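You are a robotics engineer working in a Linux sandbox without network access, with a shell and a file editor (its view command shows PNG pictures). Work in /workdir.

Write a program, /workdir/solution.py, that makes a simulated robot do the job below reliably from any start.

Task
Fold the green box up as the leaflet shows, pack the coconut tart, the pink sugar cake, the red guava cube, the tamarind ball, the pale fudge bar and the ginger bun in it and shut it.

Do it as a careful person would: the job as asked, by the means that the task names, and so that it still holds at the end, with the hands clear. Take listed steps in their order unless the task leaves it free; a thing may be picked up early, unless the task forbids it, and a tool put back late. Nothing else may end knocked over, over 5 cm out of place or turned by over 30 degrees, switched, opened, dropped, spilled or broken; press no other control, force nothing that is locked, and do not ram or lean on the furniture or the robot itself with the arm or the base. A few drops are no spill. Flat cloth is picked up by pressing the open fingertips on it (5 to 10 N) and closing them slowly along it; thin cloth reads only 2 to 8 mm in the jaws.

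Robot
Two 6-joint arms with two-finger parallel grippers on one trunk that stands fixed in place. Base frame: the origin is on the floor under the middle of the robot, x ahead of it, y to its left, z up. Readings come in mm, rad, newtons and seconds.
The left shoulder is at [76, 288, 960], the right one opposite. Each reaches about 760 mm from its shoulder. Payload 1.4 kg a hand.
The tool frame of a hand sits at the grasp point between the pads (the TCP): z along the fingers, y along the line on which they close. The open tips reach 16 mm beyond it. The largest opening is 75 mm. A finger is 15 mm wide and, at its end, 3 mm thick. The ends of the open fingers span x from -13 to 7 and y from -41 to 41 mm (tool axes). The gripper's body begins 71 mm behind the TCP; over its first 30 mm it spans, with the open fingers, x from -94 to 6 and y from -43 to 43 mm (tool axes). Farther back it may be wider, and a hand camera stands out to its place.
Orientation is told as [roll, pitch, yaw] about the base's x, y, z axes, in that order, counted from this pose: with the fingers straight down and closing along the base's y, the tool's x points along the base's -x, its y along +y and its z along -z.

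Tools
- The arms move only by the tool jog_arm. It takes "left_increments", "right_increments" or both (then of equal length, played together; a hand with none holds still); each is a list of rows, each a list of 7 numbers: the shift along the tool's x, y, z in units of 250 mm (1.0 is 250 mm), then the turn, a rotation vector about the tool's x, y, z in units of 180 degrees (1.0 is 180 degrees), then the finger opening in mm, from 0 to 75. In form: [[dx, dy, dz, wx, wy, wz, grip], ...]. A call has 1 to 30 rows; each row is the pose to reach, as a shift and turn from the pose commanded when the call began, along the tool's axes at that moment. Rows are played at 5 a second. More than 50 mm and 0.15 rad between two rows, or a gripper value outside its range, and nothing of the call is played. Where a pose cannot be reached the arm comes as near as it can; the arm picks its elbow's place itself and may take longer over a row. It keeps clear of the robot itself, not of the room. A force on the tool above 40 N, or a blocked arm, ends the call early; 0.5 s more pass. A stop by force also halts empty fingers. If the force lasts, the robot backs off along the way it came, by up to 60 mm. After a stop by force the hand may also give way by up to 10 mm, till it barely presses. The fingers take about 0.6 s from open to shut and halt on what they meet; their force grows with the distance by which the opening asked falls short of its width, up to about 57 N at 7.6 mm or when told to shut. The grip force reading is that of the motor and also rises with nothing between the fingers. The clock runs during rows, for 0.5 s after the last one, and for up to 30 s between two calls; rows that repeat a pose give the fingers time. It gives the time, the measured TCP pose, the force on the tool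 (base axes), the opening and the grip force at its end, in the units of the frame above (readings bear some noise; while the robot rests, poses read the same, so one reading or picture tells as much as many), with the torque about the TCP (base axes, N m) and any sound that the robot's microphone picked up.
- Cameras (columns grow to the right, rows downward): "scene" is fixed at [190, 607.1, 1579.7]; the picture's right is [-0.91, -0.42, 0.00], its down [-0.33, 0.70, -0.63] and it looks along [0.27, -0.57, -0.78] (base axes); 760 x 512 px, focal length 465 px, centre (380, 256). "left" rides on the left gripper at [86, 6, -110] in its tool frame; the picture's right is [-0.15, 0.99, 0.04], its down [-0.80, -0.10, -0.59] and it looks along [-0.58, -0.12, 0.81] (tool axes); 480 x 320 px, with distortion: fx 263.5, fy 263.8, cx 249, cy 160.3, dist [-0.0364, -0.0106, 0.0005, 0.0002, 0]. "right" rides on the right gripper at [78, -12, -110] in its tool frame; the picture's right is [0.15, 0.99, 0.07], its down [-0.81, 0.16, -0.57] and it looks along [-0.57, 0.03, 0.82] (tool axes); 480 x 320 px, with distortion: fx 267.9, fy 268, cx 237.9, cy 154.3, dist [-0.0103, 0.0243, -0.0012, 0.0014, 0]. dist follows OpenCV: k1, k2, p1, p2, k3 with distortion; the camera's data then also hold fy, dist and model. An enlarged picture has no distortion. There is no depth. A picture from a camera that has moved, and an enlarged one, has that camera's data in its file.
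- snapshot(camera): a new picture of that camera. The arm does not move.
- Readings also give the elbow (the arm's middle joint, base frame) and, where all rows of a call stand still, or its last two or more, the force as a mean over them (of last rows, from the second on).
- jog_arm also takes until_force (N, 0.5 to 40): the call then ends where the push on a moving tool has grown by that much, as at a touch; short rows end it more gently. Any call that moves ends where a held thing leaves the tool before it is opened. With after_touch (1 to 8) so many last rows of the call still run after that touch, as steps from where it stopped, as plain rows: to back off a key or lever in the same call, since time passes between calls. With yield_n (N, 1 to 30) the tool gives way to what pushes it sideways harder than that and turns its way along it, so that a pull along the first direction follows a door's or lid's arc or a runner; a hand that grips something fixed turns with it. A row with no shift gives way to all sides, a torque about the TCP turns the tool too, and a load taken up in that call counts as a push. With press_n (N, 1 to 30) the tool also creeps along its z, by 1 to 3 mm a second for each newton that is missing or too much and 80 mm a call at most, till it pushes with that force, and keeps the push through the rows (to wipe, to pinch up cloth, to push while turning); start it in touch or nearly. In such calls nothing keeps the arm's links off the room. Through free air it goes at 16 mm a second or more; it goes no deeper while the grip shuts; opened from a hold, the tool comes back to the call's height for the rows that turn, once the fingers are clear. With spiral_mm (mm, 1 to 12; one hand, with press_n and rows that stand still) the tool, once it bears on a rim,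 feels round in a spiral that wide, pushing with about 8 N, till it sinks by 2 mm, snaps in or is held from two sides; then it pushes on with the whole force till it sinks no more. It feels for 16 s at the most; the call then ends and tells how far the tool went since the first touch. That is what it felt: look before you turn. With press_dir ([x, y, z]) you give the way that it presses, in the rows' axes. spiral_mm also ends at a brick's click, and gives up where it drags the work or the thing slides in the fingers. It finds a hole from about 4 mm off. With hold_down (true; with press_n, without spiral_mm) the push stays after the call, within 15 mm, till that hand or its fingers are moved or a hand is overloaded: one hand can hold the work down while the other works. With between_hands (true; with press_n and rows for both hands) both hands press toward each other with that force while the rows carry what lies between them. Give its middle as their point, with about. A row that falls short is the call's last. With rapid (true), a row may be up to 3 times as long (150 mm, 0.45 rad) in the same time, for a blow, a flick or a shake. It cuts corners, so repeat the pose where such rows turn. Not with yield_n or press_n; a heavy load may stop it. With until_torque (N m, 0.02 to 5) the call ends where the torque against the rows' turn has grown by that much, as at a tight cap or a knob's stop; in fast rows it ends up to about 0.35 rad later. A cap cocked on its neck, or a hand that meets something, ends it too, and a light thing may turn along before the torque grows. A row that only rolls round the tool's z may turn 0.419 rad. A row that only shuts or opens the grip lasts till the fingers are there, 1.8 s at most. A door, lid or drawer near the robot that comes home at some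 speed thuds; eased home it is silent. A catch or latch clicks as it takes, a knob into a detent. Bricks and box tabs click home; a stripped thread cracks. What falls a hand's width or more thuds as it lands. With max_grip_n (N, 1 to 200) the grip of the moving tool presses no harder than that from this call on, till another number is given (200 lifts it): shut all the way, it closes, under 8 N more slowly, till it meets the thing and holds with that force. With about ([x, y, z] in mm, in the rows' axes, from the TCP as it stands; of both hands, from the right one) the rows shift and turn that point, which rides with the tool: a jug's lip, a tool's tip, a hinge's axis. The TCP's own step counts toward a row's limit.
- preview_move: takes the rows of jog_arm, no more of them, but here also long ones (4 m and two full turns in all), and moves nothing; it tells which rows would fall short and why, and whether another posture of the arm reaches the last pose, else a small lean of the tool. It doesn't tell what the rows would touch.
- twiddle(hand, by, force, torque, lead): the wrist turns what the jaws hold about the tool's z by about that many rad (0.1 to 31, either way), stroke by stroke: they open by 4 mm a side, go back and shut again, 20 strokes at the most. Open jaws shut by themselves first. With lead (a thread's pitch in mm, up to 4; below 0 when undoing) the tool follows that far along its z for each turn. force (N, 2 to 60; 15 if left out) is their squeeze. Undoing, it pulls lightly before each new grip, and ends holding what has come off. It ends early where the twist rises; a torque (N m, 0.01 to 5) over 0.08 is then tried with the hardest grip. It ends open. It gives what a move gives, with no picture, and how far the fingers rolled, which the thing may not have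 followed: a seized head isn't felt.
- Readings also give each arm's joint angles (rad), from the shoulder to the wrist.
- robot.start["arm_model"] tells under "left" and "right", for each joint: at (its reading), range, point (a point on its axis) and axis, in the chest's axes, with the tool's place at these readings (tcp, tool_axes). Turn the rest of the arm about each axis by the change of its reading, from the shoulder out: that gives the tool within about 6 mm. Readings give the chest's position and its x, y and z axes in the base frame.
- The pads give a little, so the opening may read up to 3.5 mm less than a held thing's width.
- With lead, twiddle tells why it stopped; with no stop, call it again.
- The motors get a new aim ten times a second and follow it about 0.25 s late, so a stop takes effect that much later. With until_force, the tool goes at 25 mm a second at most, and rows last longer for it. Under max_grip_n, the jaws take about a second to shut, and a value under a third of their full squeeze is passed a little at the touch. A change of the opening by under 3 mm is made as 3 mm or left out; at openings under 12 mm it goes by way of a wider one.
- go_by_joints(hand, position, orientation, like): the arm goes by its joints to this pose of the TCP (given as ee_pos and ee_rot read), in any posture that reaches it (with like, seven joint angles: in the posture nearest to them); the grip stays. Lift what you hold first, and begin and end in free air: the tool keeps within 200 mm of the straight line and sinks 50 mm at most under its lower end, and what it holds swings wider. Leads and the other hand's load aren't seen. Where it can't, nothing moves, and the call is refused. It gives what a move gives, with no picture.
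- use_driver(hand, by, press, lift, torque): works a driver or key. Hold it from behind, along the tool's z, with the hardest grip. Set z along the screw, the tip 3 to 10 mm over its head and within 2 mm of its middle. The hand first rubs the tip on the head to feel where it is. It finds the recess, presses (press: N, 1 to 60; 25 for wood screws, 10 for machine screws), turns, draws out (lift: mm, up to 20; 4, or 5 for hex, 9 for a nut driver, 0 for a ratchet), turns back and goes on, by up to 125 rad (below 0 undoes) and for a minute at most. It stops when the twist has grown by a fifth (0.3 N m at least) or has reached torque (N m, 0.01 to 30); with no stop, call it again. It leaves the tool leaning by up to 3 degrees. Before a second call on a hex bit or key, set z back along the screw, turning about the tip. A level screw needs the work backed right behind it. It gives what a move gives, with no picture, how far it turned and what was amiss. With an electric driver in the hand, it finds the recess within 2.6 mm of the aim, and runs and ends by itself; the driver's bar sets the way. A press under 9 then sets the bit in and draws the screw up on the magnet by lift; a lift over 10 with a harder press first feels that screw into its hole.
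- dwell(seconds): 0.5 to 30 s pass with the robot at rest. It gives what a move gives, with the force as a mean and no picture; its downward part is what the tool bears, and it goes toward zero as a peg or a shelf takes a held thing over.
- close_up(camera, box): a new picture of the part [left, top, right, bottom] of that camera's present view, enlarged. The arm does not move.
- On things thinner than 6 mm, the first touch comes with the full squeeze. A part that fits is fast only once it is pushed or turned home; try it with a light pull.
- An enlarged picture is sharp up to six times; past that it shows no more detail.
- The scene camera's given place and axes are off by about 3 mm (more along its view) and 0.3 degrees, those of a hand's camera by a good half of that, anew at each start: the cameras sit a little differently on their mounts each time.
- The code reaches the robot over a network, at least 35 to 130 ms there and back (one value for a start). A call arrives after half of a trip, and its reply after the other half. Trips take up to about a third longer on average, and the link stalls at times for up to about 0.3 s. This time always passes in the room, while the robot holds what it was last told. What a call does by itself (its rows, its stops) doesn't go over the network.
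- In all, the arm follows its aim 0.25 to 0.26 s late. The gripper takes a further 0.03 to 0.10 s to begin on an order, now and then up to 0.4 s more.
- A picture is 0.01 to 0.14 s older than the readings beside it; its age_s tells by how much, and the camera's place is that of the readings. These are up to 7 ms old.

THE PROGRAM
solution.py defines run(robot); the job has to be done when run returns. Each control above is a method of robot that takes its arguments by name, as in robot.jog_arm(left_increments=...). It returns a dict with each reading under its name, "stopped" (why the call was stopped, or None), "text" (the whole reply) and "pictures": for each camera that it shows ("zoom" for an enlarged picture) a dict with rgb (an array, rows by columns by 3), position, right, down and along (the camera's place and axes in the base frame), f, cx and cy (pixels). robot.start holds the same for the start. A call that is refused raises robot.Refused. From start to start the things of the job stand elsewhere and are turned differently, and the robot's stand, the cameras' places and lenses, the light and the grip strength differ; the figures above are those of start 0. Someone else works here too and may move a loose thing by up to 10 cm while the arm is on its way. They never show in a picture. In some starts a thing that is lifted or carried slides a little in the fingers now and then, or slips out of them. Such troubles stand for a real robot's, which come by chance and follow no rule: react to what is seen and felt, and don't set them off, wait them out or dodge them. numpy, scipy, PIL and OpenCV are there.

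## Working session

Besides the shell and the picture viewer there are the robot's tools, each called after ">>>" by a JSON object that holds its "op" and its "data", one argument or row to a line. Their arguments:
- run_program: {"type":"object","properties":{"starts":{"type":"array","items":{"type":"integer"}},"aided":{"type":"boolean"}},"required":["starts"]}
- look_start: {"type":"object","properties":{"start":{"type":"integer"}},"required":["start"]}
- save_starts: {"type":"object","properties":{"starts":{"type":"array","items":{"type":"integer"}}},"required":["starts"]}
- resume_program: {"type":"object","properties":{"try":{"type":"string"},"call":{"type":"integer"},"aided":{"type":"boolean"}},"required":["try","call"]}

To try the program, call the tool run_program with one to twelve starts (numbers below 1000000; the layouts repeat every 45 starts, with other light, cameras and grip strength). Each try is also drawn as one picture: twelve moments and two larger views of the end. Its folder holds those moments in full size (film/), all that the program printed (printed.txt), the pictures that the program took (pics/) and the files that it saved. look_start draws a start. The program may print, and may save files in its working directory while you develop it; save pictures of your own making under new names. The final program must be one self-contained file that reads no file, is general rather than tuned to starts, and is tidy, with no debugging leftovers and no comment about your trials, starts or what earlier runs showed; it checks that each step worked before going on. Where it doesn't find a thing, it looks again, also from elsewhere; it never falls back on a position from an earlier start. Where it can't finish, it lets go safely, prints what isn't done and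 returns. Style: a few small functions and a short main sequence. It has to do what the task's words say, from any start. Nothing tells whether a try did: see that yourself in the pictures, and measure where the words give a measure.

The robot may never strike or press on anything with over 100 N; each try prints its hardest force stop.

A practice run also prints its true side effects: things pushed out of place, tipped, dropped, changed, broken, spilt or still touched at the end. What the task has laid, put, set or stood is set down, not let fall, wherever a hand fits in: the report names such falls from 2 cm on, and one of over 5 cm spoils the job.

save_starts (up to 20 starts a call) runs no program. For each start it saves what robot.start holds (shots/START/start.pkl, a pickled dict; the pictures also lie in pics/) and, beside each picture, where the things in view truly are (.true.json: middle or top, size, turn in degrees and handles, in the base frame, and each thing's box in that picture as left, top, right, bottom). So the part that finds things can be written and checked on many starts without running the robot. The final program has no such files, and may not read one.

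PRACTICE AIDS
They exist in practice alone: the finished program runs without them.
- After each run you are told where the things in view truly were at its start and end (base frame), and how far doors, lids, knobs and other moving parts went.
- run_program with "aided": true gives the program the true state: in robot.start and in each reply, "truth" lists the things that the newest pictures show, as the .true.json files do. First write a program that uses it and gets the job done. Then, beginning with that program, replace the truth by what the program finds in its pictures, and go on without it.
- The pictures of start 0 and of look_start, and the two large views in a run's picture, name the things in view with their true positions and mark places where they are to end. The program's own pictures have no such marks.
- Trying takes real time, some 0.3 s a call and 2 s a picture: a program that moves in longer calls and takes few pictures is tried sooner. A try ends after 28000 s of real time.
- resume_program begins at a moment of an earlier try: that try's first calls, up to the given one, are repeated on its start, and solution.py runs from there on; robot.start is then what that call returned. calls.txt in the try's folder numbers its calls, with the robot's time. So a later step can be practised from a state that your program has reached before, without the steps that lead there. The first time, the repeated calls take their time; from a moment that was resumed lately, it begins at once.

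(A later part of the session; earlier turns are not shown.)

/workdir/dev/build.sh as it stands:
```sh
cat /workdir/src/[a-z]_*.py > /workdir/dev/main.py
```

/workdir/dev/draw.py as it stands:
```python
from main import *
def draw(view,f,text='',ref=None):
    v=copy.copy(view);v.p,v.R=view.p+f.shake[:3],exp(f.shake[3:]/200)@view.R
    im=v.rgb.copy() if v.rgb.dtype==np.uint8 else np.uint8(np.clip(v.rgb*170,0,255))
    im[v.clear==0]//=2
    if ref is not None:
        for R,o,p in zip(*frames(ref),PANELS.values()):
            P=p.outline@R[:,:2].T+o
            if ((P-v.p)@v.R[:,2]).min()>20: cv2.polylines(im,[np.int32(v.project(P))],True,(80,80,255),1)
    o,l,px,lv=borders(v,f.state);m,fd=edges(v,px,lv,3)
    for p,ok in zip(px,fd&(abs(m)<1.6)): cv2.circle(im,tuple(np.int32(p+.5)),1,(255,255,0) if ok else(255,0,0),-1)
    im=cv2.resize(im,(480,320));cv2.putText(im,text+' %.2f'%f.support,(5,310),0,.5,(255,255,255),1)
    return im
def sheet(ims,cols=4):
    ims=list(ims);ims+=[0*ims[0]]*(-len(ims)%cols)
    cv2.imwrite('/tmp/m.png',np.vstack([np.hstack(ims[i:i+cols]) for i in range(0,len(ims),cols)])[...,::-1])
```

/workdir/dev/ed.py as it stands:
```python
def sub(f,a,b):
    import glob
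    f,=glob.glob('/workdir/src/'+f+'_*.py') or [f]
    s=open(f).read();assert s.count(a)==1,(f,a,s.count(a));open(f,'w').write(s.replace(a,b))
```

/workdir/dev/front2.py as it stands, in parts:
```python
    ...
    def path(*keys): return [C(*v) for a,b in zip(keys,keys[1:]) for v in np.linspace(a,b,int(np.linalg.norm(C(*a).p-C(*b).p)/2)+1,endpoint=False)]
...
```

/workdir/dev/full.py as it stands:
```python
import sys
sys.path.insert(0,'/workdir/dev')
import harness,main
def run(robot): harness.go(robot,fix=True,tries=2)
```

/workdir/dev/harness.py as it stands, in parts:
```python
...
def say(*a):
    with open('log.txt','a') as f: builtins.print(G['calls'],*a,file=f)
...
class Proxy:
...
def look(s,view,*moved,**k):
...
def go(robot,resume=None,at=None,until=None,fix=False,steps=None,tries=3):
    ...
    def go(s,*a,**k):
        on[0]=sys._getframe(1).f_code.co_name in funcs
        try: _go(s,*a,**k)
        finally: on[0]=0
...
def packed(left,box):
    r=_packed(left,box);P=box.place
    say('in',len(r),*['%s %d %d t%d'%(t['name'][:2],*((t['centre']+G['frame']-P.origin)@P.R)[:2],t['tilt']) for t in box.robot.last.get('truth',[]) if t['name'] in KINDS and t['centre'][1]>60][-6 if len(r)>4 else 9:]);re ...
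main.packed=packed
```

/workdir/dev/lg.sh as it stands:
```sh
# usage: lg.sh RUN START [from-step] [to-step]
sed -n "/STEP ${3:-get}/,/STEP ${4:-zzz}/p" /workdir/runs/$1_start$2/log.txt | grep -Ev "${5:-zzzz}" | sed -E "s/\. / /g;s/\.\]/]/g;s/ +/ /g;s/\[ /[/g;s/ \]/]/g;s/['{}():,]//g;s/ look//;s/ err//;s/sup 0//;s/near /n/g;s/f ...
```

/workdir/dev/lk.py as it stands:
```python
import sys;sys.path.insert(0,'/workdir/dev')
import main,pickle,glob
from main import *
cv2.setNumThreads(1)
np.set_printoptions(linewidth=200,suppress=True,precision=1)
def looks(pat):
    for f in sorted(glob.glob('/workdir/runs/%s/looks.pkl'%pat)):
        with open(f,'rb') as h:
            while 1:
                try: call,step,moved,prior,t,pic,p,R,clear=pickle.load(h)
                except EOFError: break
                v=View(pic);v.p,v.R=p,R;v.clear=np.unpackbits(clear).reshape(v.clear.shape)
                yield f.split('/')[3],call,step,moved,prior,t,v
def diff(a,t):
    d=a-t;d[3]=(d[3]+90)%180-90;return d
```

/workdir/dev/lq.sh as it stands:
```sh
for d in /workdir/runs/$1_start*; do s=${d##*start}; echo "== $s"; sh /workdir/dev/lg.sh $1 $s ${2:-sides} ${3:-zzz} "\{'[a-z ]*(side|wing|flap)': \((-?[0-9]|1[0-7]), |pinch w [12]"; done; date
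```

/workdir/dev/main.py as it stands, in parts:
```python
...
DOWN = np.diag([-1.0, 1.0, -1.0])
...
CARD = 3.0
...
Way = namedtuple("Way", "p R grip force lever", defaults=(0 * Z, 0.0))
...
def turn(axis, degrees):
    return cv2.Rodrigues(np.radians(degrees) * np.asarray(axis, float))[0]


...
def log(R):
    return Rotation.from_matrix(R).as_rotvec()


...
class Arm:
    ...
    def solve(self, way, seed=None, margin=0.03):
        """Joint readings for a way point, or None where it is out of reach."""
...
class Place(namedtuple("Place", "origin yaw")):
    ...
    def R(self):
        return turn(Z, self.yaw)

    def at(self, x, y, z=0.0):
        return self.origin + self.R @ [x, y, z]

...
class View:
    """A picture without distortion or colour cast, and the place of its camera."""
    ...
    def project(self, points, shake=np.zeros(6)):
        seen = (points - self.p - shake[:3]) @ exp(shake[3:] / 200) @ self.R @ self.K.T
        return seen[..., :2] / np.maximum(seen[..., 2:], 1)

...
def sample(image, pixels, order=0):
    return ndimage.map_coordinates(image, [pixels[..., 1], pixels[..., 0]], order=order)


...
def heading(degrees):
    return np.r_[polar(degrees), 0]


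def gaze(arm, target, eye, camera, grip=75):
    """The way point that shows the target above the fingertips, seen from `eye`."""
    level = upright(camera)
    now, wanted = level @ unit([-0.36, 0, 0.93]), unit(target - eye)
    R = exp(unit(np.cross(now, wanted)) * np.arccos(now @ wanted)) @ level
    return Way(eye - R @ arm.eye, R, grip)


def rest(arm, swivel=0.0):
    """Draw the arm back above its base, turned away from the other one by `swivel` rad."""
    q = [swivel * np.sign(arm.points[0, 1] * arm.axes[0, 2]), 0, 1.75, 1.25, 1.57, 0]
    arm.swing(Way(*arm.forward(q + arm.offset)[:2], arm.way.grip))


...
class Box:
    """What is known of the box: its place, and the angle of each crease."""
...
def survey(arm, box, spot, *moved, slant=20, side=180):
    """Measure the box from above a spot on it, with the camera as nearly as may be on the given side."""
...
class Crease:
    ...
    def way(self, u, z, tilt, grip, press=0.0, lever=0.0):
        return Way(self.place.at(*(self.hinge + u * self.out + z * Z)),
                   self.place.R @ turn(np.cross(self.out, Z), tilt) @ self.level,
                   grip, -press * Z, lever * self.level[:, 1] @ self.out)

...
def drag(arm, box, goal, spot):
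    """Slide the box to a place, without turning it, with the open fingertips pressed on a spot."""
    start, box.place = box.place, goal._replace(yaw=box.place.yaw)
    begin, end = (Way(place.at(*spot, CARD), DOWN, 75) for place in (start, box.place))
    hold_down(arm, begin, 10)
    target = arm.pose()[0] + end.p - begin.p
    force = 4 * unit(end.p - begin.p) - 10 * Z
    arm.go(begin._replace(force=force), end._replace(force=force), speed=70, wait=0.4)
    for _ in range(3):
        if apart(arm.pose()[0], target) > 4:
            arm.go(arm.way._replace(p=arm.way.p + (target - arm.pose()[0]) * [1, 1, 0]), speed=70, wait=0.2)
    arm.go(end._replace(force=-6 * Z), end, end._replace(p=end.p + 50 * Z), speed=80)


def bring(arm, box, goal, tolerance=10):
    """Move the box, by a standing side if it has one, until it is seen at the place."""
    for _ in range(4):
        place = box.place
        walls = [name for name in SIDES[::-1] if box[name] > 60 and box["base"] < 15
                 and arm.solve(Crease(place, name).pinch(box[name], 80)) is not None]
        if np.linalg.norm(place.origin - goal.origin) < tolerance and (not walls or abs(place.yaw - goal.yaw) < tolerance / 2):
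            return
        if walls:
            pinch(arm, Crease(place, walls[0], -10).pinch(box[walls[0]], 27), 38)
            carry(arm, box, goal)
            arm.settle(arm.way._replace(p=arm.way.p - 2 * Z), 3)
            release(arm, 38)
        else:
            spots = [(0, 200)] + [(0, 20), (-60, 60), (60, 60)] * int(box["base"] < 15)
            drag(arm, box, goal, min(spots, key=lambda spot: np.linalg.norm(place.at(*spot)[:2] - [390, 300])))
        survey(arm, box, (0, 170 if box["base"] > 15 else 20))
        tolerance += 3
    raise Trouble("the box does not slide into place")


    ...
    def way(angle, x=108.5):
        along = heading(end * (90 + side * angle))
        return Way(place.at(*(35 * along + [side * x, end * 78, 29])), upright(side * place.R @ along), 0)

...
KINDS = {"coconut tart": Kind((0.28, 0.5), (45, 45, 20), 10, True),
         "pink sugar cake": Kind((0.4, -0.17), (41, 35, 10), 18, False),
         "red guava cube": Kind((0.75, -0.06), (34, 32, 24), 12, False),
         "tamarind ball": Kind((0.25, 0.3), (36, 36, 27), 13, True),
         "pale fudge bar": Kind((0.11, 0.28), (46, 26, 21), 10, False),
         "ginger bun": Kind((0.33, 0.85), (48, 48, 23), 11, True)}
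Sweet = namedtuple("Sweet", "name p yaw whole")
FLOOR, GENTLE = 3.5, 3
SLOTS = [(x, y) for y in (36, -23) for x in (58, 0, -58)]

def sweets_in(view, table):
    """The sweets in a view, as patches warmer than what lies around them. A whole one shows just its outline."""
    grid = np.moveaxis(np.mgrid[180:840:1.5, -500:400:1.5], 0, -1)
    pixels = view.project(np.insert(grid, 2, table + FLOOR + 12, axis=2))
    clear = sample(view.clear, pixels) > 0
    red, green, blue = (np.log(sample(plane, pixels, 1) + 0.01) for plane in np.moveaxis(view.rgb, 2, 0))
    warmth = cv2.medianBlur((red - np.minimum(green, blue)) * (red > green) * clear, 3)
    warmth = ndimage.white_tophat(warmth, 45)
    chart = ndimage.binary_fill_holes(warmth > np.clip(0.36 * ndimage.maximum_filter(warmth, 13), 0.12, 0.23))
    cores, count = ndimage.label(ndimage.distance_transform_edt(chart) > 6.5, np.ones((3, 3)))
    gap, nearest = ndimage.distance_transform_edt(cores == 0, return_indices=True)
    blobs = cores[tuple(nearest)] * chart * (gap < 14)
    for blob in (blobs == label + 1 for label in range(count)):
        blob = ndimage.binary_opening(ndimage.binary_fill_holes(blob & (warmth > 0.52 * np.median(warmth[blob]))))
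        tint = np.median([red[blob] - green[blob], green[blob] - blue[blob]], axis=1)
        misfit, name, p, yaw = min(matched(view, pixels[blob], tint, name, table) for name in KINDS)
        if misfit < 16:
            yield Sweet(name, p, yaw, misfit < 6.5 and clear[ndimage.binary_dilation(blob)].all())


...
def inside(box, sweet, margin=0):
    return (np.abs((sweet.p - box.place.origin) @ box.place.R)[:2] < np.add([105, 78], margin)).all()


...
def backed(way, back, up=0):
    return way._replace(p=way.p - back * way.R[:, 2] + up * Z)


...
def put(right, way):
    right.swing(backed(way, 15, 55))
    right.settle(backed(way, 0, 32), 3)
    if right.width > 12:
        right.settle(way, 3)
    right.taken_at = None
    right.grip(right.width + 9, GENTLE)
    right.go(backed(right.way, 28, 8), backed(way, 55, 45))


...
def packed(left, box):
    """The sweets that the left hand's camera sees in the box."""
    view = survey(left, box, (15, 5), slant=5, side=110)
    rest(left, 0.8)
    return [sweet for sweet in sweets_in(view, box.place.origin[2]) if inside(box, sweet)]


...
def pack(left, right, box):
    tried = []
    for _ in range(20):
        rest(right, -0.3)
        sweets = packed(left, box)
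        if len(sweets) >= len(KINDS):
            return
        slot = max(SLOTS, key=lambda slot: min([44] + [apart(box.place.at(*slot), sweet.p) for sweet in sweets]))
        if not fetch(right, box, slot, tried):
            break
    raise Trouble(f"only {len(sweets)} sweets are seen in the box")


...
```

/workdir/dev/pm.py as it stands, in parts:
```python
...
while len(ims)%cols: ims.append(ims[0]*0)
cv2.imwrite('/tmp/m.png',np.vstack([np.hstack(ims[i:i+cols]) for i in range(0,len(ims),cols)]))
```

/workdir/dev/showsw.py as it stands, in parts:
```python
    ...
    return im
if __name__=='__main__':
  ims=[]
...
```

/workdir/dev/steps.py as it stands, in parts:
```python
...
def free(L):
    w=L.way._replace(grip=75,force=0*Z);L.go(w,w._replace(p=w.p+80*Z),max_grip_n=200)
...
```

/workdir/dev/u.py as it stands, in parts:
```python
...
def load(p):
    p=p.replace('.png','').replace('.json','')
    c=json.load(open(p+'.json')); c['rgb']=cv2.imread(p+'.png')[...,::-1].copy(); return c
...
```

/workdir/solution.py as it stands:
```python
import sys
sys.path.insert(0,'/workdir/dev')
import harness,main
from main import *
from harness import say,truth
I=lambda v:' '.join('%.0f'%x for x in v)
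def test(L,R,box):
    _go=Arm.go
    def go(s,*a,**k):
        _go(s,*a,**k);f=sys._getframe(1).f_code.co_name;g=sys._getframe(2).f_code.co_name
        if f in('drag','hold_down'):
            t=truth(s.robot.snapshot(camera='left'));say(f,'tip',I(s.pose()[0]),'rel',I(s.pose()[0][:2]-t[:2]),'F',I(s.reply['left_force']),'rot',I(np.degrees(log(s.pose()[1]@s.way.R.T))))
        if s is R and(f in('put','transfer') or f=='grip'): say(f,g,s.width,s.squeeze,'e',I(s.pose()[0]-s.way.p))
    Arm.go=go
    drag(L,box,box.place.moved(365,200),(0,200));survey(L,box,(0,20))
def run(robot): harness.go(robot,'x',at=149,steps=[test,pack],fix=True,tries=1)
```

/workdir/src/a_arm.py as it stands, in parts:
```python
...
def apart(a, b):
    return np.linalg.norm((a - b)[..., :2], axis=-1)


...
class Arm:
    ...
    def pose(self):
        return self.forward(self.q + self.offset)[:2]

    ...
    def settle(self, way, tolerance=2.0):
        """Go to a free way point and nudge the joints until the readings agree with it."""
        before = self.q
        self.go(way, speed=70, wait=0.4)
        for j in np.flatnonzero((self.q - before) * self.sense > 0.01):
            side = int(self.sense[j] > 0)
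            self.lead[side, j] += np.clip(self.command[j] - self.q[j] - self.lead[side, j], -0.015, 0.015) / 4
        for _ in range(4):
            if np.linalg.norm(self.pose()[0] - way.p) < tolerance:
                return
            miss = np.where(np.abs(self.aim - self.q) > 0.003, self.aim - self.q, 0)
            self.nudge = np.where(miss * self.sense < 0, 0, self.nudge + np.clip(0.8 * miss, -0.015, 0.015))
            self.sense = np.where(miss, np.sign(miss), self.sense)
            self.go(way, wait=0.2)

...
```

```bash
cd /workdir && python3 - <<'E'
import sys;sys.path.insert(0,'dev')
from ed import sub
sub('f','''def sweets_in(view, table):
    """The sweets in a view, as patches warmer than what lies around them. A whole one shows just its outline."""
    grid = np.moveaxis(np.mgrid[180:840:1.5, -500:400:1.5], 0, -1)
    pixels = view.project(np.insert(grid, 2, table + FLOOR + 12, axis=2))
''','''def patches(chart):
    """The patches of a chart that are wide enough for a sweet, parted at their necks."""
    cores, count = ndimage.label(ndimage.distance_transform_edt(chart) > 6.5, np.ones((3, 3)))
    gap, nearest = ndimage.distance_transform_edt(cores == 0, return_indices=True)
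    labels = cores[tuple(nearest)] * chart * (gap < 14)
    return [labels == label + 1 for label in range(count)]


def sweets_in(view, table):
    """The sweets in a view, as patches warmer than what lies around them. A whole one shows just its outline."""
    grid = np.moveaxis(np.mgrid[180:840:1.5, -500:400:1.5, :1], 0, -1)[:, :, 0]
    pixels = view.project(grid + (table + FLOOR + 12) * Z)
''')
sub('f','''    cores, count = ndimage.label(ndimage.distance_transform_edt(chart) > 6.5, np.ones((3, 3)))
    gap, nearest = ndimage.distance_transform_edt(cores == 0, return_indices=True)
    blobs = cores[tuple(nearest)] * chart * (gap < 14)
    for blob in (blobs == label + 1 for label in range(count)):
''','''    for blob in patches(chart):
''')
sub('f','FLOOR, GENTLE = 3.5, 3','FLOOR, GENTLE = 3.5, 2')
sub('f','backed(right.way, 28, 8), backed(way, 55, 45))','backed(right.way, 28, 8), backed(right.way, 50, 50))')
sub('f','''    """The sweets that the left hand's camera sees in the box."""
    view = survey(left, box, (15, 5), slant=5, side=110)
    rest(left, 0.8)
    return [sweet for sweet in sweets_in(view, box.place.origin[2]) if inside(box, sweet)]
''','''    """How many sweets the left hand's camera sees in the box, and the first slot that is free."""
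    view = survey(left, box, (15, 5), slant=5, side=110)
    rest(left, 0.8)
    grid = np.moveaxis(np.mgrid[-102:102:1.5, -72:90:1.5, :1], 0, -1)[:, :, 0]
    pixels = view.project(box.place.at(0, 0, 18) + grid @ box.place.R.T)
    clear, greenness = sample(view.clear, pixels) > 0, sample(view.greenness, pixels, 1)
    chart = ndimage.binary_opening(clear & (greenness < 0.5 * np.percentile(greenness, 70)) & ~sample(view.green, pixels), iterations=3)
    return len(patches(chart)), max(SLOTS, key=lambda slot: apart(grid[chart], [*slot, 0]).min(initial=24))
''')
sub('f','''        sweets = packed(left, box)
        if len(sweets) >= len(KINDS):
            return
        slot = max(SLOTS, key=lambda slot: min([44] + [apart(box.place.at(*slot), sweet.p) for sweet in sweets]))
''','''        count, slot = packed(left, box)
        if count >= len(KINDS):
            return
''')
sub('f','{len(sweets)}','{count}')
sub('e','''    target = arm.pose()[0] + end.p - begin.p
''','')
sub('e','''    for _ in range(3):
        if apart(arm.pose()[0], target) > 4:
            arm.go(arm.way._replace(p=arm.way.p + (target - arm.pose()[0]) * [1, 1, 0]), speed=70, wait=0.2)
''','')
sub('e','''    begin, end = (Way(place.at(*spot, CARD), DOWN, 75) for place in (start, box.place))
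''','''    begin = Way(start.at(*spot, CARD), DOWN, 75)
    end = begin._replace(p=begin.p + (goal.origin - start.origin) * [1, 1.3, 0])  # the fingers slip sideways
''')
sub('e','''    for _ in range(4):
        place = box.place
        walls''','''    for _ in range(6):
        place = box.place
        walls''')
sub('e','tolerance += 3','tolerance += 2')
sub('dev/harness.py',"say('in',len(r),","say('in',r,")
sub('dev/harness.py',"len(r)>4","r[0]>4")
E
sh dev/build.sh; cd dev; cat > t11.py <<'E'
from lk import *
ims=[]
main.rest=lambda *a:0
_p=main.patches
def patches(c):
    r=_p(c);im=np.dstack([c*90]*3).astype(np.uint8)
    for i,b in enumerate(r): im[b]=[(255,0,0),(0,255,0),(0,0,255),(255,255,0),(255,0,255),(0,255,255),(255,255,255)][i%7]
    grid=np.moveaxis(np.mgrid[-102:102:1.5, -72:90:1.5, :1], 0, -1)[:, :, 0];px=v.project(box.place.at(0,0,18)+grid@box.place.R.T)
    rgb=np.dstack([sample(v.rgb[...,k],px,1) for k in range(3)]);ims.append(np.hstack([np.uint8(np.clip(rgb,0,1)**.7*255),im]));return r
main.patches=patches
for pat in sys.argv[1:]:
  for run,call,step,moved,prior,t,v in looks(pat):
    if step=='pack':
        box=Box(None);box.state=prior.copy();box.look(v);main.survey=lambda *a,**k:v;print(run[-2:],call,packed(None,box),end=' ')
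ims=ims[-24:];ims+=[0*ims[0]]*(-len(ims)%6);cv2.imwrite('/tmp/m.png',np.vstack([np.hstack(ims[i:i+6]) for i in range(0,len(ims),6)])[...,::-1])
E
python3 t11.py 122_start8 123_start3
```

```text
t8 589 (0, (58, 36)) t8 616 (0, (58, 36)) t8 649 (0, (0, 36)) t8 681 (1, (0, 36)) t8 710 (2, (0, 36)) t8 725 (2, (0, 36)) t8 756 (3, (0, 36)) t8 789 (3, (0, 36)) t8 818 (3, (0, 36)) t8 821 (3, (0, 36)) t8 850 (3, (0, 36)) t3 168 (0, (58, 36)) t3 196 (1, (0, 36)) t3 222 (1, (-58, 36)) t3 239 (1, (-58, 36)) t3 274 (3, (58, -23)) t3 297 (4, (0, -23)) t3 328 (3, (0, -23)) t3 354 (3, (-58, -23)) t3 430 (3, (-58, -23)) 
```

View /tmp/m.png

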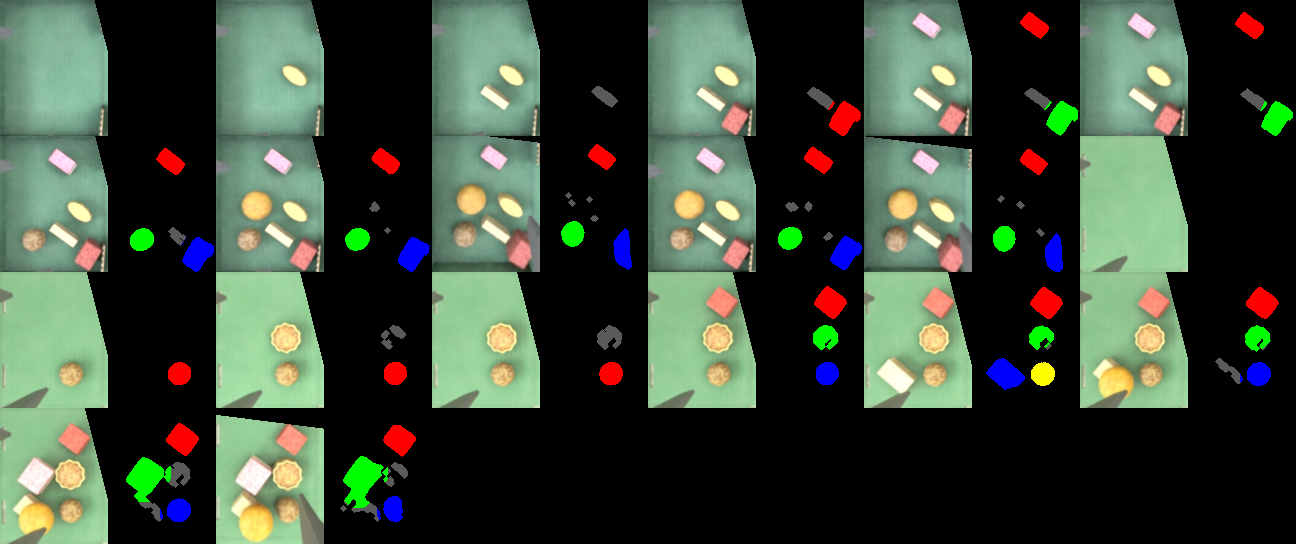

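```bash
cd /workdir && python3 - <<'E'
import sys;sys.path.insert(0,'dev')
from ed import sub
sub('f','''    clear, greenness = sample(view.clear, pixels) > 0, sample(view.greenness, pixels, 1)
    chart = ndimage.binary_opening(clear & (greenness < 0.5 * np.percentile(greenness, 70)) & ~sample(view.green, pixels), iterations=3)
''','''    redness = sample(np.log(view.rgb[..., 0] / view.rgb[..., 1]), pixels, 1)
    chart = sample(view.clear, pixels) & (redness > 0.25 * np.percentile(redness, 25))
    chart = ndimage.binary_opening(chart, iterations=3)
''')
sub('f','survey(left, box, (15, 5), slant=5, side=110)','survey(left, box, (8, 8), slant=5, side=100, distance=335)')
sub('d','slant=20, side=180):','slant=20, side=180, distance=290):')
sub('d','max(290, (rot','max(distance, (rot')
E
sh dev/build.sh; cd dev; python3 t11.py 122_start8 123_start3; python3 - <<'E'
import sys;sys.path.insert(0,'.')
import harness,pickle
from main import *
from builtins import print
L,R,box,_,_=pickle.load(open('/workdir/runs/122_start8/pack.pkl','rb'))
t=box.place.at(8,8)
for d in 290,335,360:
  for side in 100,110,130:
    print(d,side,[int(L.solve(gaze(L,t+25*heading(side),t+d*turn(heading(side+90),5+m)@Z,heading(side)),margin=.08) is not None) for m in(0,-10,10,-20,20)])
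E
```

```text
t8 589 (0, (58, 36)) t8 616 (1, (58, 36)) t8 649 (1, (-58, 36)) t8 681 (2, (-58, 36)) t8 710 (3, (58, -23)) t8 725 (3, (58, -23)) t8 756 (4, (0, -23)) t8 789 (5, (-58, -23)) t8 818 (6, (-58, -23)) t8 821 (5, (-58, -23)) t8 850 (6, (-58, -23)) t3 168 (0, (58, 36)) t3 196 (1, (0, 36)) t3 222 (2, (-58, 36)) t3 239 (2, (-58, 36)) t3 274 (3, (58, -23)) t3 297 (4, (0, -23)) t3 328 (4, (0, -23)) t3 354 (5, (-58, -23)) t3 430 (4, (-58, -23)) 290 100 [1, 0, 1, 0, 1]
290 110 [0, 0, 1, 0, 1]
290 130 [0, 0, 1, 0, 1]
335 100 [0, 0, 1, 0, 1]
335 110 [0, 0, 1, 0, 1]
335 130 [0, 0, 0, 0, 1]
360 100 [0, 0, 0, 0, 1]
360 110 [0, 0, 0, 0, 1]
360 130 [0, 0, 0, 0, 1]
```

```bash
cd /workdir && python3 - <<'E'
import sys;sys.path.insert(0,'dev')
from ed import sub
sub('f','''    return len(patches(chart)), max(SLOTS, key=lambda slot: apart(grid[chart], [*slot, 0]).min(initial=24))
''','''    return len(patches(chart)), grid[chart]
''')
sub('f','and the first slot that is free','and the points that they cover')
sub('f','''    tried = []
    for _ in range(20):
        rest(right, -0.3)
        count, slot = packed(left, box)
        if count >= len(KINDS):
            return
''','''    tried, count, area = [], 0, np.inf
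    for _ in range(20):
        rest(right, -0.3)
        seen, covered = packed(left, box)
        count, area = max(seen, count + (len(covered) > area + 250)), len(covered)  # two that touch may look like one
        if count >= len(KINDS):
            return
        slot = max(SLOTS, key=lambda slot: apart(covered, [*slot, 0]).min(initial=24))
''')
sub('dev/harness.py',"say('in',r,","say('in',r[0],len(r[1]),")
E
sh dev/build.sh; cp dev/full.py solution.py; python3 dev/dry2.py 14 x pack | tr '\n' ' ' | cut -c1-600
```

```text
get_bearings 45 {} sides_up 93 {'z': (24, 'sides_up:831>fold_up:763')} ears_in 46 {'z': (29, 'ears_in:891>hold_down:861'), 'hands': (33, 'ears_in:894>ear_in:879')} front_wall_up 22 {} front_wall_over 35 {'hands': (42, 'front_wall_over:1026>roll_over:998')} back_wall_up 12 {} wings_up 92 {} flap_in 53 {'z': (34, 'flap_in:1082>fold_up:763')} set_down 11 {} lid_over 9 {} shut 164 {'plate': (3, 'shut:1415>wings_in:1386')} 
```

>>> {"op": "run_program", "data": {
  "starts": [8,14],
  "aided": true
}}

```text
start 8: the program ran to its end; ended at 1943 s after 955 calls; force stops 0; side effects: none; picture: runs/124_start8/film.png
truly, at the start (base frame, mm): green box middle [430.0, 141.0, 749.0], turned -12.0 degrees; coconut tart middle [546.0, -231.0, 761.0], turned -2.0 degrees; green box inside top [430.0, 143.0, 750.0], turned -12.0 degrees; pink sugar cake middle [673.0, -105.0, 763.0], turned -110.0 degrees; red guava cube middle [628.0, -146.0, 764.0], turned -73.0 degrees; tamarind ball middle [654.0, -203.0, 765.0], turned 122.0 degrees; pale fudge bar middle [600.0, -297.0, 763.0], turned 15.0 degrees; ginger bun middle [712.0, -173.0, 763.0], turned -160.0 degrees; green box left front ear middle [283.0, 64.0, 749.0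], turned to 0.0 degrees (shut 90.0, open 0.0); green box left side middle [304.0, 168.0, 749.0], turned to 0.0 degrees (shut 90.0, open 0.0); green box wall top middle [403.0, 16.0, 749.0], turned to -0.0 degrees (shut 90.0, open 0.0); green box front wall middle [408.0, 40.0, 749.0], turned to -0.0 degrees (shut 90.0, open 0.0); green box inner wall middle [398.0, -8.0, 749.0], turned to 0.0 degrees (shut 90.0, open 0.0); green box left back ear middle [326.0, 268.0, 749.0], turned to 0.0 degrees (shut 90.0, open 0.0); green box back wall middle [451.0, 242.0, 749.0], turned to -0.0 degrees (shut 90.0, open 0.0); green box right front ear middle [533.0, 12.0, 749.0], turned to 0.0 degrees (shut 90.0, open 0.0)
truly, at the end (base frame, mm): green box middle [398.0, 52.0, 749.0], turned 44.0 degrees; coconut tart middle [411.0, 120.0, 760.0], turned 86.0 degrees; green box inside top [397.0, 53.0, 750.0], turned 44.0 degrees; pink sugar cake middle [333.0, 41.0, 762.0], turned 11.0 degrees; red guava cube middle [371.0, 79.0, 763.0], turned 14.0 degrees; tamarind ball middle [422.0, 26.0, 764.0], turned -119.0 degrees; pale fudge bar middle [458.0, 80.0, 762.0], turned 94.0 degrees; ginger bun middle [377.0, -1.0, 762.0], turned -65.0 degrees; green box lid flap middle [336.0, 116.0, 933.0], turned to 96.5 degrees (shut 90.0, open 0.0); green box left lid wing middle [253.0, 41.0, 861.0], turned to 56.2 degrees (shut 90.0, open 0.0); green box lid middle [323.0, 129.0, 859.0], turned to 40.2 degrees (shut 90.0, open 0.0); green box left back ear middle [284.0, 51.0, 771.0], turned to 88.3 degrees (shut 90.0, open 0.0); green box left side middle [322.0, -23.0, 770.0], turned to 88.5 degrees (shut 90.0, open 0.0); green box back wall middle [332.0, 120.0, 766.0], turned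 to 50.7 degrees (shut 90.0, open 0.0); green box wall top middle [454.0, -4.0, 792.0], turned to 81.3 degrees (shut 90.0, open 0.0); green box right lid wing middle [412.0, 197.0, 861.0], turned to 58.1 degrees (shut 90.0, open 0.0)
truly, parts that move: green box left front ear turns from 90 (shut) to 0 (open) degrees: 0 at the start, -1.5 to 149 on the way, 89.9 at the end; green box left side turns from 90 (shut) to 0 (open) degrees: 0 at the start, 0 to 135.4 on the way, 88.5 at the end; green box wall top turns from 90 (shut) to 0 (open) degrees: -0 at the start, -0.1 to 96.8 on the way, 81.3 at the end; green box front wall turns from 90 (shut) to 0 (open) degrees: -0 at the start, -1.3 to 91.1 on the way, 89.4 at the end; green box inner wall turns from 90 (shut) to 0 (open) degrees: 0 at the start, 0 to 110.1 on the way, 97.6 at the end; green box left back ear turns from 90 (shut) to 0 (open) degrees: 0 at the start, -1.5 to 148.6 on the way, 88.3 at the end; green box back wall turns from 90 (shut) to 0 (open) degrees: -0 at the start, -0.5 to 79.9 on the way, 50.7 at the end; green box right front ear turns from 90 (shut) to 0 (open) degrees: 0 at the start, -24.4 to 150.1 on the way, 89.7 at the end
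FAILED shut

start 14: the program ran to its end; ended at 1519 s after 749 calls; force stops 0; side effects: none; picture: runs/124_start14/film.png
truly, at the start (base frame, mm): green box middle [464.0, 297.0, 737.0], turned -10.0 degrees; coconut tart middle [483.0, -5.0, 750.0], turned -5.0 degrees; green box inside top [464.0, 299.0, 738.0], turned -10.0 degrees; pink sugar cake middle [421.0, -9.0, 751.0], turned -67.0 degrees; red guava cube middle [515.0, -72.0, 753.0], turned 156.0 degrees; tamarind ball middle [467.0, -114.0, 755.0], turned -103.0 degrees; pale fudge bar middle [563.0, -117.0, 750.0], turned 143.0 degrees; ginger bun middle [507.0, -195.0, 752.0], turned 134.0 degrees; green box left front ear middle [319.0, 217.0, 737.0], turned to 0.0 degrees (shut 90.0, open 0.0); green box wall top middle [441.0, 171.0, 737.0], turned to -0.0 degrees (shut 90.0, open 0.0); green box inner wall middle [436.0, 147.0, 737.0], turned to 0.0 degrees (shut 90.0, open 0.0); green box front wall middle [445.0, 196.0, 737.0], turned to -0.0 degrees (shut 90.0, open 0.0); green box left side middle [338.0, 321.0, 737.0], turned to 0.0 degrees (shut 90.0, open 0.0); green box right front ear middle [571.0, 171.0, 737.0], turned to 0.0 degrees (shut 90.0, open 0.0); green box left back ear middle [356.0, 421.0, 737.0], turned to 0.0 degrees (shut 90.0, open 0.0); green box back wall middle [482.0, 399.0, 737.0], turned to -0.0 degrees (shut 90.0, open 0.0)
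truly, at the end (base frame, mm): green box middle [366.0, 159.0, 737.0], turned 1.0 degrees; coconut tart middle [306.0, 198.0, 749.0], turned 12.0 degrees; green box inside top [366.0, 161.0, 738.0], turned 1.0 degrees; pink sugar cake middle [421.0, -3.0, 751.0], turned -68.0 degrees; red guava cube middle [365.0, 203.0, 751.0], turned 149.0 degrees; tamarind ball middle [427.0, 206.0, 753.0], turned -80.0 degrees; pale fudge bar middle [425.0, 143.0, 748.0], turned -129.0 degrees; ginger bun middle [498.0, -195.0, 752.0], turned 136.0 degrees; green box wall top middle [367.0, 81.0, 781.0], turned to 80.5 degrees (shut 90.0, open 0.0); green box left side middle [259.0, 158.0, 759.0], turned to 88.6 degrees (shut 90.0, open 0.0); green box inner wall middle [367.0, 85.0, 760.0], turned to 98.4 degrees (shut 90.0, open 0.0); green box left front ear middle [287.0, 80.0, 759.0], turned to 89.5 degrees (shut 90.0, open 0.0); green box left back ear middle [283.0, 238.0, 759.0], turned to 87.1 degrees (shut 90.0, open 0.0); green box front wall middle [367.0, 77.0, 759.0], turned to 89.4 degrees (shut 90.0, open 0.0); green box back wall middle [365.0, 258.0, 750.0], turned to 37.1 degrees (shut 90.0, open 0.0); green box left lid wing middle [252.0, 330.0, 821.0], turned to 51.4 degrees (shut 90.0, open 0.0)
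truly, parts that move: green box left front ear turns from 90 (shut) to 0 (open) degrees: 0 at the start, -1.1 to 148.4 on the way, 89.5 at the end; green box wall top turns from 90 (shut) to 0 (open) degrees: -0 at the start, -0.1 to 97.4 on the way, 80.5 at the end; green box inner wall turns from 90 (shut) to 0 (open) degrees: 0 at the start, 0 to 109.1 on the way, 98.4 at the end; green box front wall turns from 90 (shut) to 0 (open) degrees: -0 at the start, -1.3 to 91.4 on the way, 89.4 at the end; green box left side turns from 90 (shut) to 0 (open) degrees: 0 at the start, 0 to 133.4 on the way, 88.6 at the end; green box right front ear turns from 90 (shut) to 0 (open) degrees: 0 at the start, -33.7 to 150.4 on the way, 89.5 at the end; green box left back ear turns from 90 (shut) to 0 (open) degrees: 0 at the start, -0.4 to 149.5 on the way, 87.1 at the end; green box back wall turns from 90 (shut) to 0 (open) degrees: -0 at the start, -0.5 to 80.2 on the way, 37.1 at the end
FAILED pack
```

```bash
cd /workdir && sh dev/lq.sh 124
```

```text
== 14
74 STEP sides_up t 167.7|135 [454 308 350] [3.1 -0.9 -0.5] .79 nside 19 18 |141 catch w 3.2 e [16 2 11]|152 [383 281 1] [-0.9 -2.1 -0.4] .83 nside 80 79 |210 [397 282 1] [3.5 0 0.2] .82 fside 18 16 |216 catch w 3.5 e [4 -1 4]|227 [398 280 -1] [2.6 0.3 0.2] .80 fside 83 83 |233 catch w 2.0 e [4 -1 5]|244 [397 281 -1] [1.8 1.3 0.4] .76 fside 89 89 ffront ear 0 -16 fback ear 0 -17 |244 FIXED|244 STEP ears_in t 540.7|272 [394 280 -1] [-0.8 0.8 -0.4] .71 nfront ear 88 88 nback ear 89 89 |301 [395 280 -1] [2.1 3.3 0.2] .83 ffront ear 89 89 fback ear 88 88 |301 STEP front_wall_up t 683.3|319 follow w 0.0 e [-3 1 3] f [1 4 1]|328 [384 243 -0] [0.4 2.3 -0.4] .72 front 37 36 |328 STEP front_wall_over t 730.0|357 follow w 40.3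 e [-2 -2 -9] f [1 8 -7]|369 heard click click|377 [383 165 -0] [-5.7 -6.5 -0.1] .90 front 96 89 top 80 80 inner 98 99 nside 81 89 fside 90 90 |377 [387 169 -0] [-2.3 -2.1 -0.2] .90  |377 STEP back_wall_up t 814.0|382 pinch w 8.7 e [2 -1 2]|392 [389 168 -0] [-0.7 0.2 -0.1] .70 base 48 47 |392 STEP wings_up t 844.9|428 [391 172 -1] [-0.4 0.1 0] .77 fwing 21 20 |435 catch w 2.0 e [0 1 3]|445 [423 168 1] [2.7 -1.3 0.1] .78 fwing 54 53 |477 [416 170 -1] [1.2 -1.3 0.3] .80 nwing 21 21 |486 catch w 2.0 e [8 -0 6]|497 [391 170 -1] [-1.5 -1.2 0.1] .82 nwing 52 52 |497 STEP flap_in t 1061.1|530 [389 178 -1] [-2.4 0.5 -0.2] .78 flap 20 19 |536 catch w 2.6 e [-5 -6 5]|547 [387 170 -0] [-1.9 -0.7 -0.2] .75 flap 81 82 |556 [389 172 -0] [0 1.9 -0.2] .62 flap 97 96 |556 STEP set_down t 1187.5|569 [365 167 0] [-0.8 1.2 0.4] .64 back 36 38 |569 STEP pack t 1208.8|572 [364 168 1] [-1.6 2.3 0.7] .50  |573 in 0 0|580 pick tama 1 tama [-2 -6] 0 array[-19. 45] tilt None w 74.5|583 [366 171 0] [0.1 4.6 0.4] .54  |584 in 0 0|595 pick tama 1 tama [-4 -4] 0 array[5. 3] tilt 24 w 31.3|609 [365 171 1] [-0.6 3.6 -0.4] .54  |610 in 1 416|621 pick red 1 red [-1 4] 1 array[-2. -4] tilt 18 w 32.8|639 [365 169 1] [-0.1 3.2 -0.2] .54  |640 in 2 1036|652 pick coco 1 coco [-0 -2] 1 array[1. -0] tilt 12 w 38.9|668 [364 169 1] [-1 3.3 -0] .59  |669 in 3 1880|680 pick pale 0 pale [-3 -7] 1 array[1. 1] tilt 15 w 25.2|694 [364 168 1] [-1.2 2.3 -0] .59 nback ear 83 87 |695 in 4 2575|708 pick coco 1 ging [-6 -3] 1 array[2. -4] tilt 6 w 48.1|714 !! pack the right hand cannot reach [358 136 870]|721 [365 166 1] [0.3 0.2 -0.1] .61  |724 [364 168 1] [-1.2 2.1 -0.1] .58 nback ear 83 87 |725 in 4 2566|738 pick coco 1 ging [-5 -3] 1 array[1. -3] tilt 6 w 47.0|742 !! pack the right hand cannot reach [358 136 870]|749 [366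 166 1] [0.8 0.3 -0.2] .52  |
== 8
82 STEP sides_up t 190.9|123 [431 146 348] [4.5 2.5 0.3] .82 nside 18 18 |130 catch w 2.0 e [9 -3 9]|140 [384 280 1] [-0.9 2 0.6] .80 nside 77 77 |147 catch w 2.0 e [4 1 1]|158 [385 278 1] [1.1 -2.7 0.5] .73 nside 81 81 |168 [370 284 0] [-3.9 -0.9 0.3] .80  |223 [386 286 1] [1.3 2.1 0.6] .87 fside 18 16 |229 catch w 2.0 e [-3 1 6]|240 [393 280 -0] [-2.4 2.7 -0.1] .74 fside 86 87 ffront ear 0 -11 fback ear 0 -11 |240 FIXED|240 STEP ears_in t 535.5|268 [396 277 -1] [2.5 1.7 -0.8] .57 nfront ear 89 88 nback ear 89 88 |298 [396 279 -1] [1 3.9 0.4] .83 ffront ear 88 89 fback ear 88 88 |298 STEP front_wall_up t 680.5|316 follow w 0.0 e [-3 -1 2] f [0 3 1]|325 [388 243 -0] [2.5 1.7 -0.2] .80 front 34 34 |325 STEP front_wall_over t 727.9|352 follow w 39.4 e [-0 -5 -8] f [1 4 -6]|370 heard click click|382 [385 162 -1] [-5.1 -4.1 0.1] .91 front 97 89 top 81 81 inner 98 98 nside 79 89 fside 91 89 |382 FIXED|382 [391 165 -1] [1.3 -0.3 -0] .91  |382 STEP back_wall_up t 830.1|387 pinch w 8.8 e [-0 -1 1]|398 [391 168 -1] [4.8 -0.7 0.4] .66 base 43 46 |398 STEP wings_up t 863.3|430 [389 174 -1] [-0.8 1.7 0.5] .76 fwing 20 20 |436 catch w 2.4 e [1 2 2]|447 [422 171 1] [0.9 1 0.7] .78 fwing 52 52 |478 [414 172 -0] [3.9 0.4 -0.1] .80 nwing 22 23 |484 catch w 2.4 e [6 -0 5]|495 [391 172 -1] [-2.6 -1.1 0] .84 nwing 51 51 |495 STEP flap_in t 1076.3|526 [392 181 -1] [-0.4 0.2 -0.2] .76 flap 19 19 |535 [391 182 -1] [-1.4 0.7 -0.4] .81 flap 23 23 |541 catch w 6.5 e [-4 -2 1]|556 [384 174 -0] [1 0.8 -0.2] .77 flap 74 75 |561 catch w 2.0 e [1 -0 0]|576 [383 170 -1] [2.1 1.3 0.4] .77 flap 73 75 |585 [383 173 -0] [2.3 3.4 0.7] .45 flap 96 96 |585 STEP set_down t 1272.5|597 [373 170 1] [5.4 2 -0.3] .66 back 33 36 |597 STEP pack t 1293.5|600 [366 173 1] [-1.7 4.8 0.1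] .57  |601 in 0 0|615 pick coco 1 coco [0 -1] 0 array[3. 2] tilt 27 w 37.7|626 [365 172 1] [-3.1 4.1 1.1] .59  |627 in 1 687|636 pick pale 0 pale [2 0] 0 array[-13. 60] tilt None w 74.5|639 [365 171 1] [-3 3.6 0.9] .62 nback ear 83 87 |640 in 1 684|657 pick red 1 red [2 0] 0 array[0. -2] tilt 27 w 33.3|675 [367 169 1] [-0.6 1.1 0.7] .59 nback ear 82 87 fback ear 83 87 |676 in 2 1350|691 pick pink 1 pink [-4 -4] 0 array[4. 0] tilt 45 w 36.0|706 [367 168 1] [0.2 1.1 0.1] .62 nback ear 81 87 fback ear 82 87 |707 in 3 2150|722 pick pale 1 pale [1 -3] 1 array[1. 2] tilt 18 w 21.8|734 [366 166 1] [-0.4 -0.3 -0] .61 nback ear 81 87 fback ear 82 87 |735 in 4 2792|746 pick tama 1 tama [-2 -2] None tilt None w 74.8|749 [366 166 1] [-0.4 -1.1 -0.1] .62 nback ear 82 87 fback ear 82 87 |750 in 4 2787|762 !! pack the right hand cannot reach [666 -204 754]|769 [367 166 1] [0.1 -0.8 0] .68 nback ear 83 87 |772 [366 165 1] [-0.9 -1.4 0.2] .61 nback ear 82 87 fback ear 81 87 |773 in 4 2788|784 pick tama 1 tama [-1 -1] None tilt None w 75.1|787 [366 166 1] [-1.2 -1.1 -0] .63 nback ear 82 87 fback ear 81 87 |788 in 4 2779|804 pick tama 1 tama [-1 -1] 1 array[6. -2] tilt 33 w 32.0|815 [366 165 1] [-0.8 -0.7 -0.4] .63 nback ear 82 87 fback ear 81 87 |816 in 5 3242 co 54 44 t0 pi -56 41 t0 re -3 40 t0 ta -4 -27 t0 pa 56 -19 t0|836 pick ging 1 ging [-4 -4] 0 array[-1. 1] tilt 42 w 40.5|850 [361 162 0] [-0.6 0 0] .61 nback ear 82 87 fback ear 81 87 |851 in 6 3955 co 54 43 t0 pi -55 41 t0 re -2 39 t0 ta -4 -28 t0 pa 57 -20 t0 gi -52 -17 t0|851 STEP lid_over t 1736.1|863 [368 161 -0] [6.4 -1.4 -0] .64 lid 25 27 nback ear 83 88 nwing 51 46 |863 STEP shut t 1773.4|874 [422 210 64] [3.7 5.2 -0.5] .62 nback ear 83 88 nwing 51 46 fwing 52 46 |902 [422 210 64] [23.7 133.2 26.5] .24 back 84 36 lid 65 36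 flap 96 104 nwing 86 55 fback ear 83 88 fwing 86 56 NOLOOK|902 FIXED|902 !! shut the wings are not inside the walls|909 [399 77 38] [1.1 0.2 0.3] .72 flap 104 97 |919 [421 209 64] [2.4 4.1 -0.6] .65 flap 103 97 |948 [421 209 64] [18.4 155.1 19.4] .20 back 84 50 lid 65 40 flap 103 96 nwing 86 56 fwing 86 58 NOLOOK|948 FIXED|948 !! shut the wings are not inside the walls|955 [408 55 44] [4.8 1 0.2] .69 nback ear 84 88 |
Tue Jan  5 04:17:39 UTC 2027
```

```bash
cd /workdir/dev && cat showsw.py; cat > t12.py <<'E'
from lk import *
def views(run):
    with open(f'/workdir/runs/{run}/sweets.pkl','rb') as h:
        while 1:
            try: call,rgb,K,p,R,clear,table=pickle.load(h)
            except EOFError: return
            v=View.__new__(View);v.rgb,v.K,v.p,v.R=np.float32(rgb),K,p,R;v.clear=np.unpackbits(clear).reshape(rgb.shape[:2]);yield call,v,table
if __name__=='__main__':
  ims=[]
  for a in sys.argv[1:]:
    run,*calls=a.split(',')
    for call,v,z in views(run):
        if str(call) in calls:
            im=np.uint8(np.clip(v.rgb,0,1)**.7*255);im[v.clear==0]//=2
            for s in sweets_in(v,z): cv2.putText(im,'+'+s.name[:4]+str(int(s.whole)),tuple(np.int32(v.project(s.p))+[-6,5]),0,.5,(0,0,255),1)
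            cv2.putText(im,str(call),(3,14),0,.5,(255,0,0),1);ims.append(cv2.resize(im,(360,240),interpolation=cv2.INTER_AREA))
  from draw import sheet;sheet(ims,4)
E
python3 - <<'E'
from t12 import *
for r in '124_start8','124_start14': print([c for c,_,_ in views(r)])
E
python3 t12.py 124_start8,636,746,784,685 124_start14,580,590,702,732,703,733
```

```text
from lk import *
from draw import *
_m=main.matched;rec=[]
def m(v,s,c,n,t):
    r=_m(v,s,c,n,t);rec.append((r[0],n,s));return r
main.matched=m
def show(v,z):
    rec.clear();list(sweets_in(v,z));im=np.uint8(np.clip(v.rgb*200,0,255));im[v.clear==0]//=2
    for i in range(0,len(rec),6):
        f,n,s=min(rec[i:i+6]);cv2.polylines(im,[cv2.convexHull(np.int32(s))],1,(0,0,255));cv2.putText(im,'%s %.1f'%(n[:2],f),tuple(np.int32(s.mean(0))-[20,0]),0,.4,(0,255,255))
    return im
if __name__=='__main__':
  ims=[]
  for s,ii in((14,(1,2)),(5,(1,2)),(8,(0,2))):
    out,fr,st,scene,T=pickle.load(open(f'/workdir/runs/117_start{s}/shots.pkl','rb'))
    for i in ii:
        tag,pic,p,R,cl,tr=out[i];v=View(pic);v.p,v.R=p,R;v.clear=np.unpackbits(cl).reshape(v.clear.shape);ims.append(show(v,st[2])[:200])
  sheet(ims,2)
[603, 605, 607, 610, 629, 631, 633, 636, 642, 644, 646, 649, 678, 680, 682, 685, 709, 711, 713, 715, 718, 737, 739, 741, 743, 746, 752, 754, 756, 758, 761, 775, 777, 779, 781, 784, 790, 792, 794, 796, 799, 818, 820, 822, 824, 827]
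[575, 577, 580, 586, 588, 591, 612, 614, 617, 642, 644, 647, 671, 673, 676, 697, 699, 701, 704, 727, 729, 731, 734]
```

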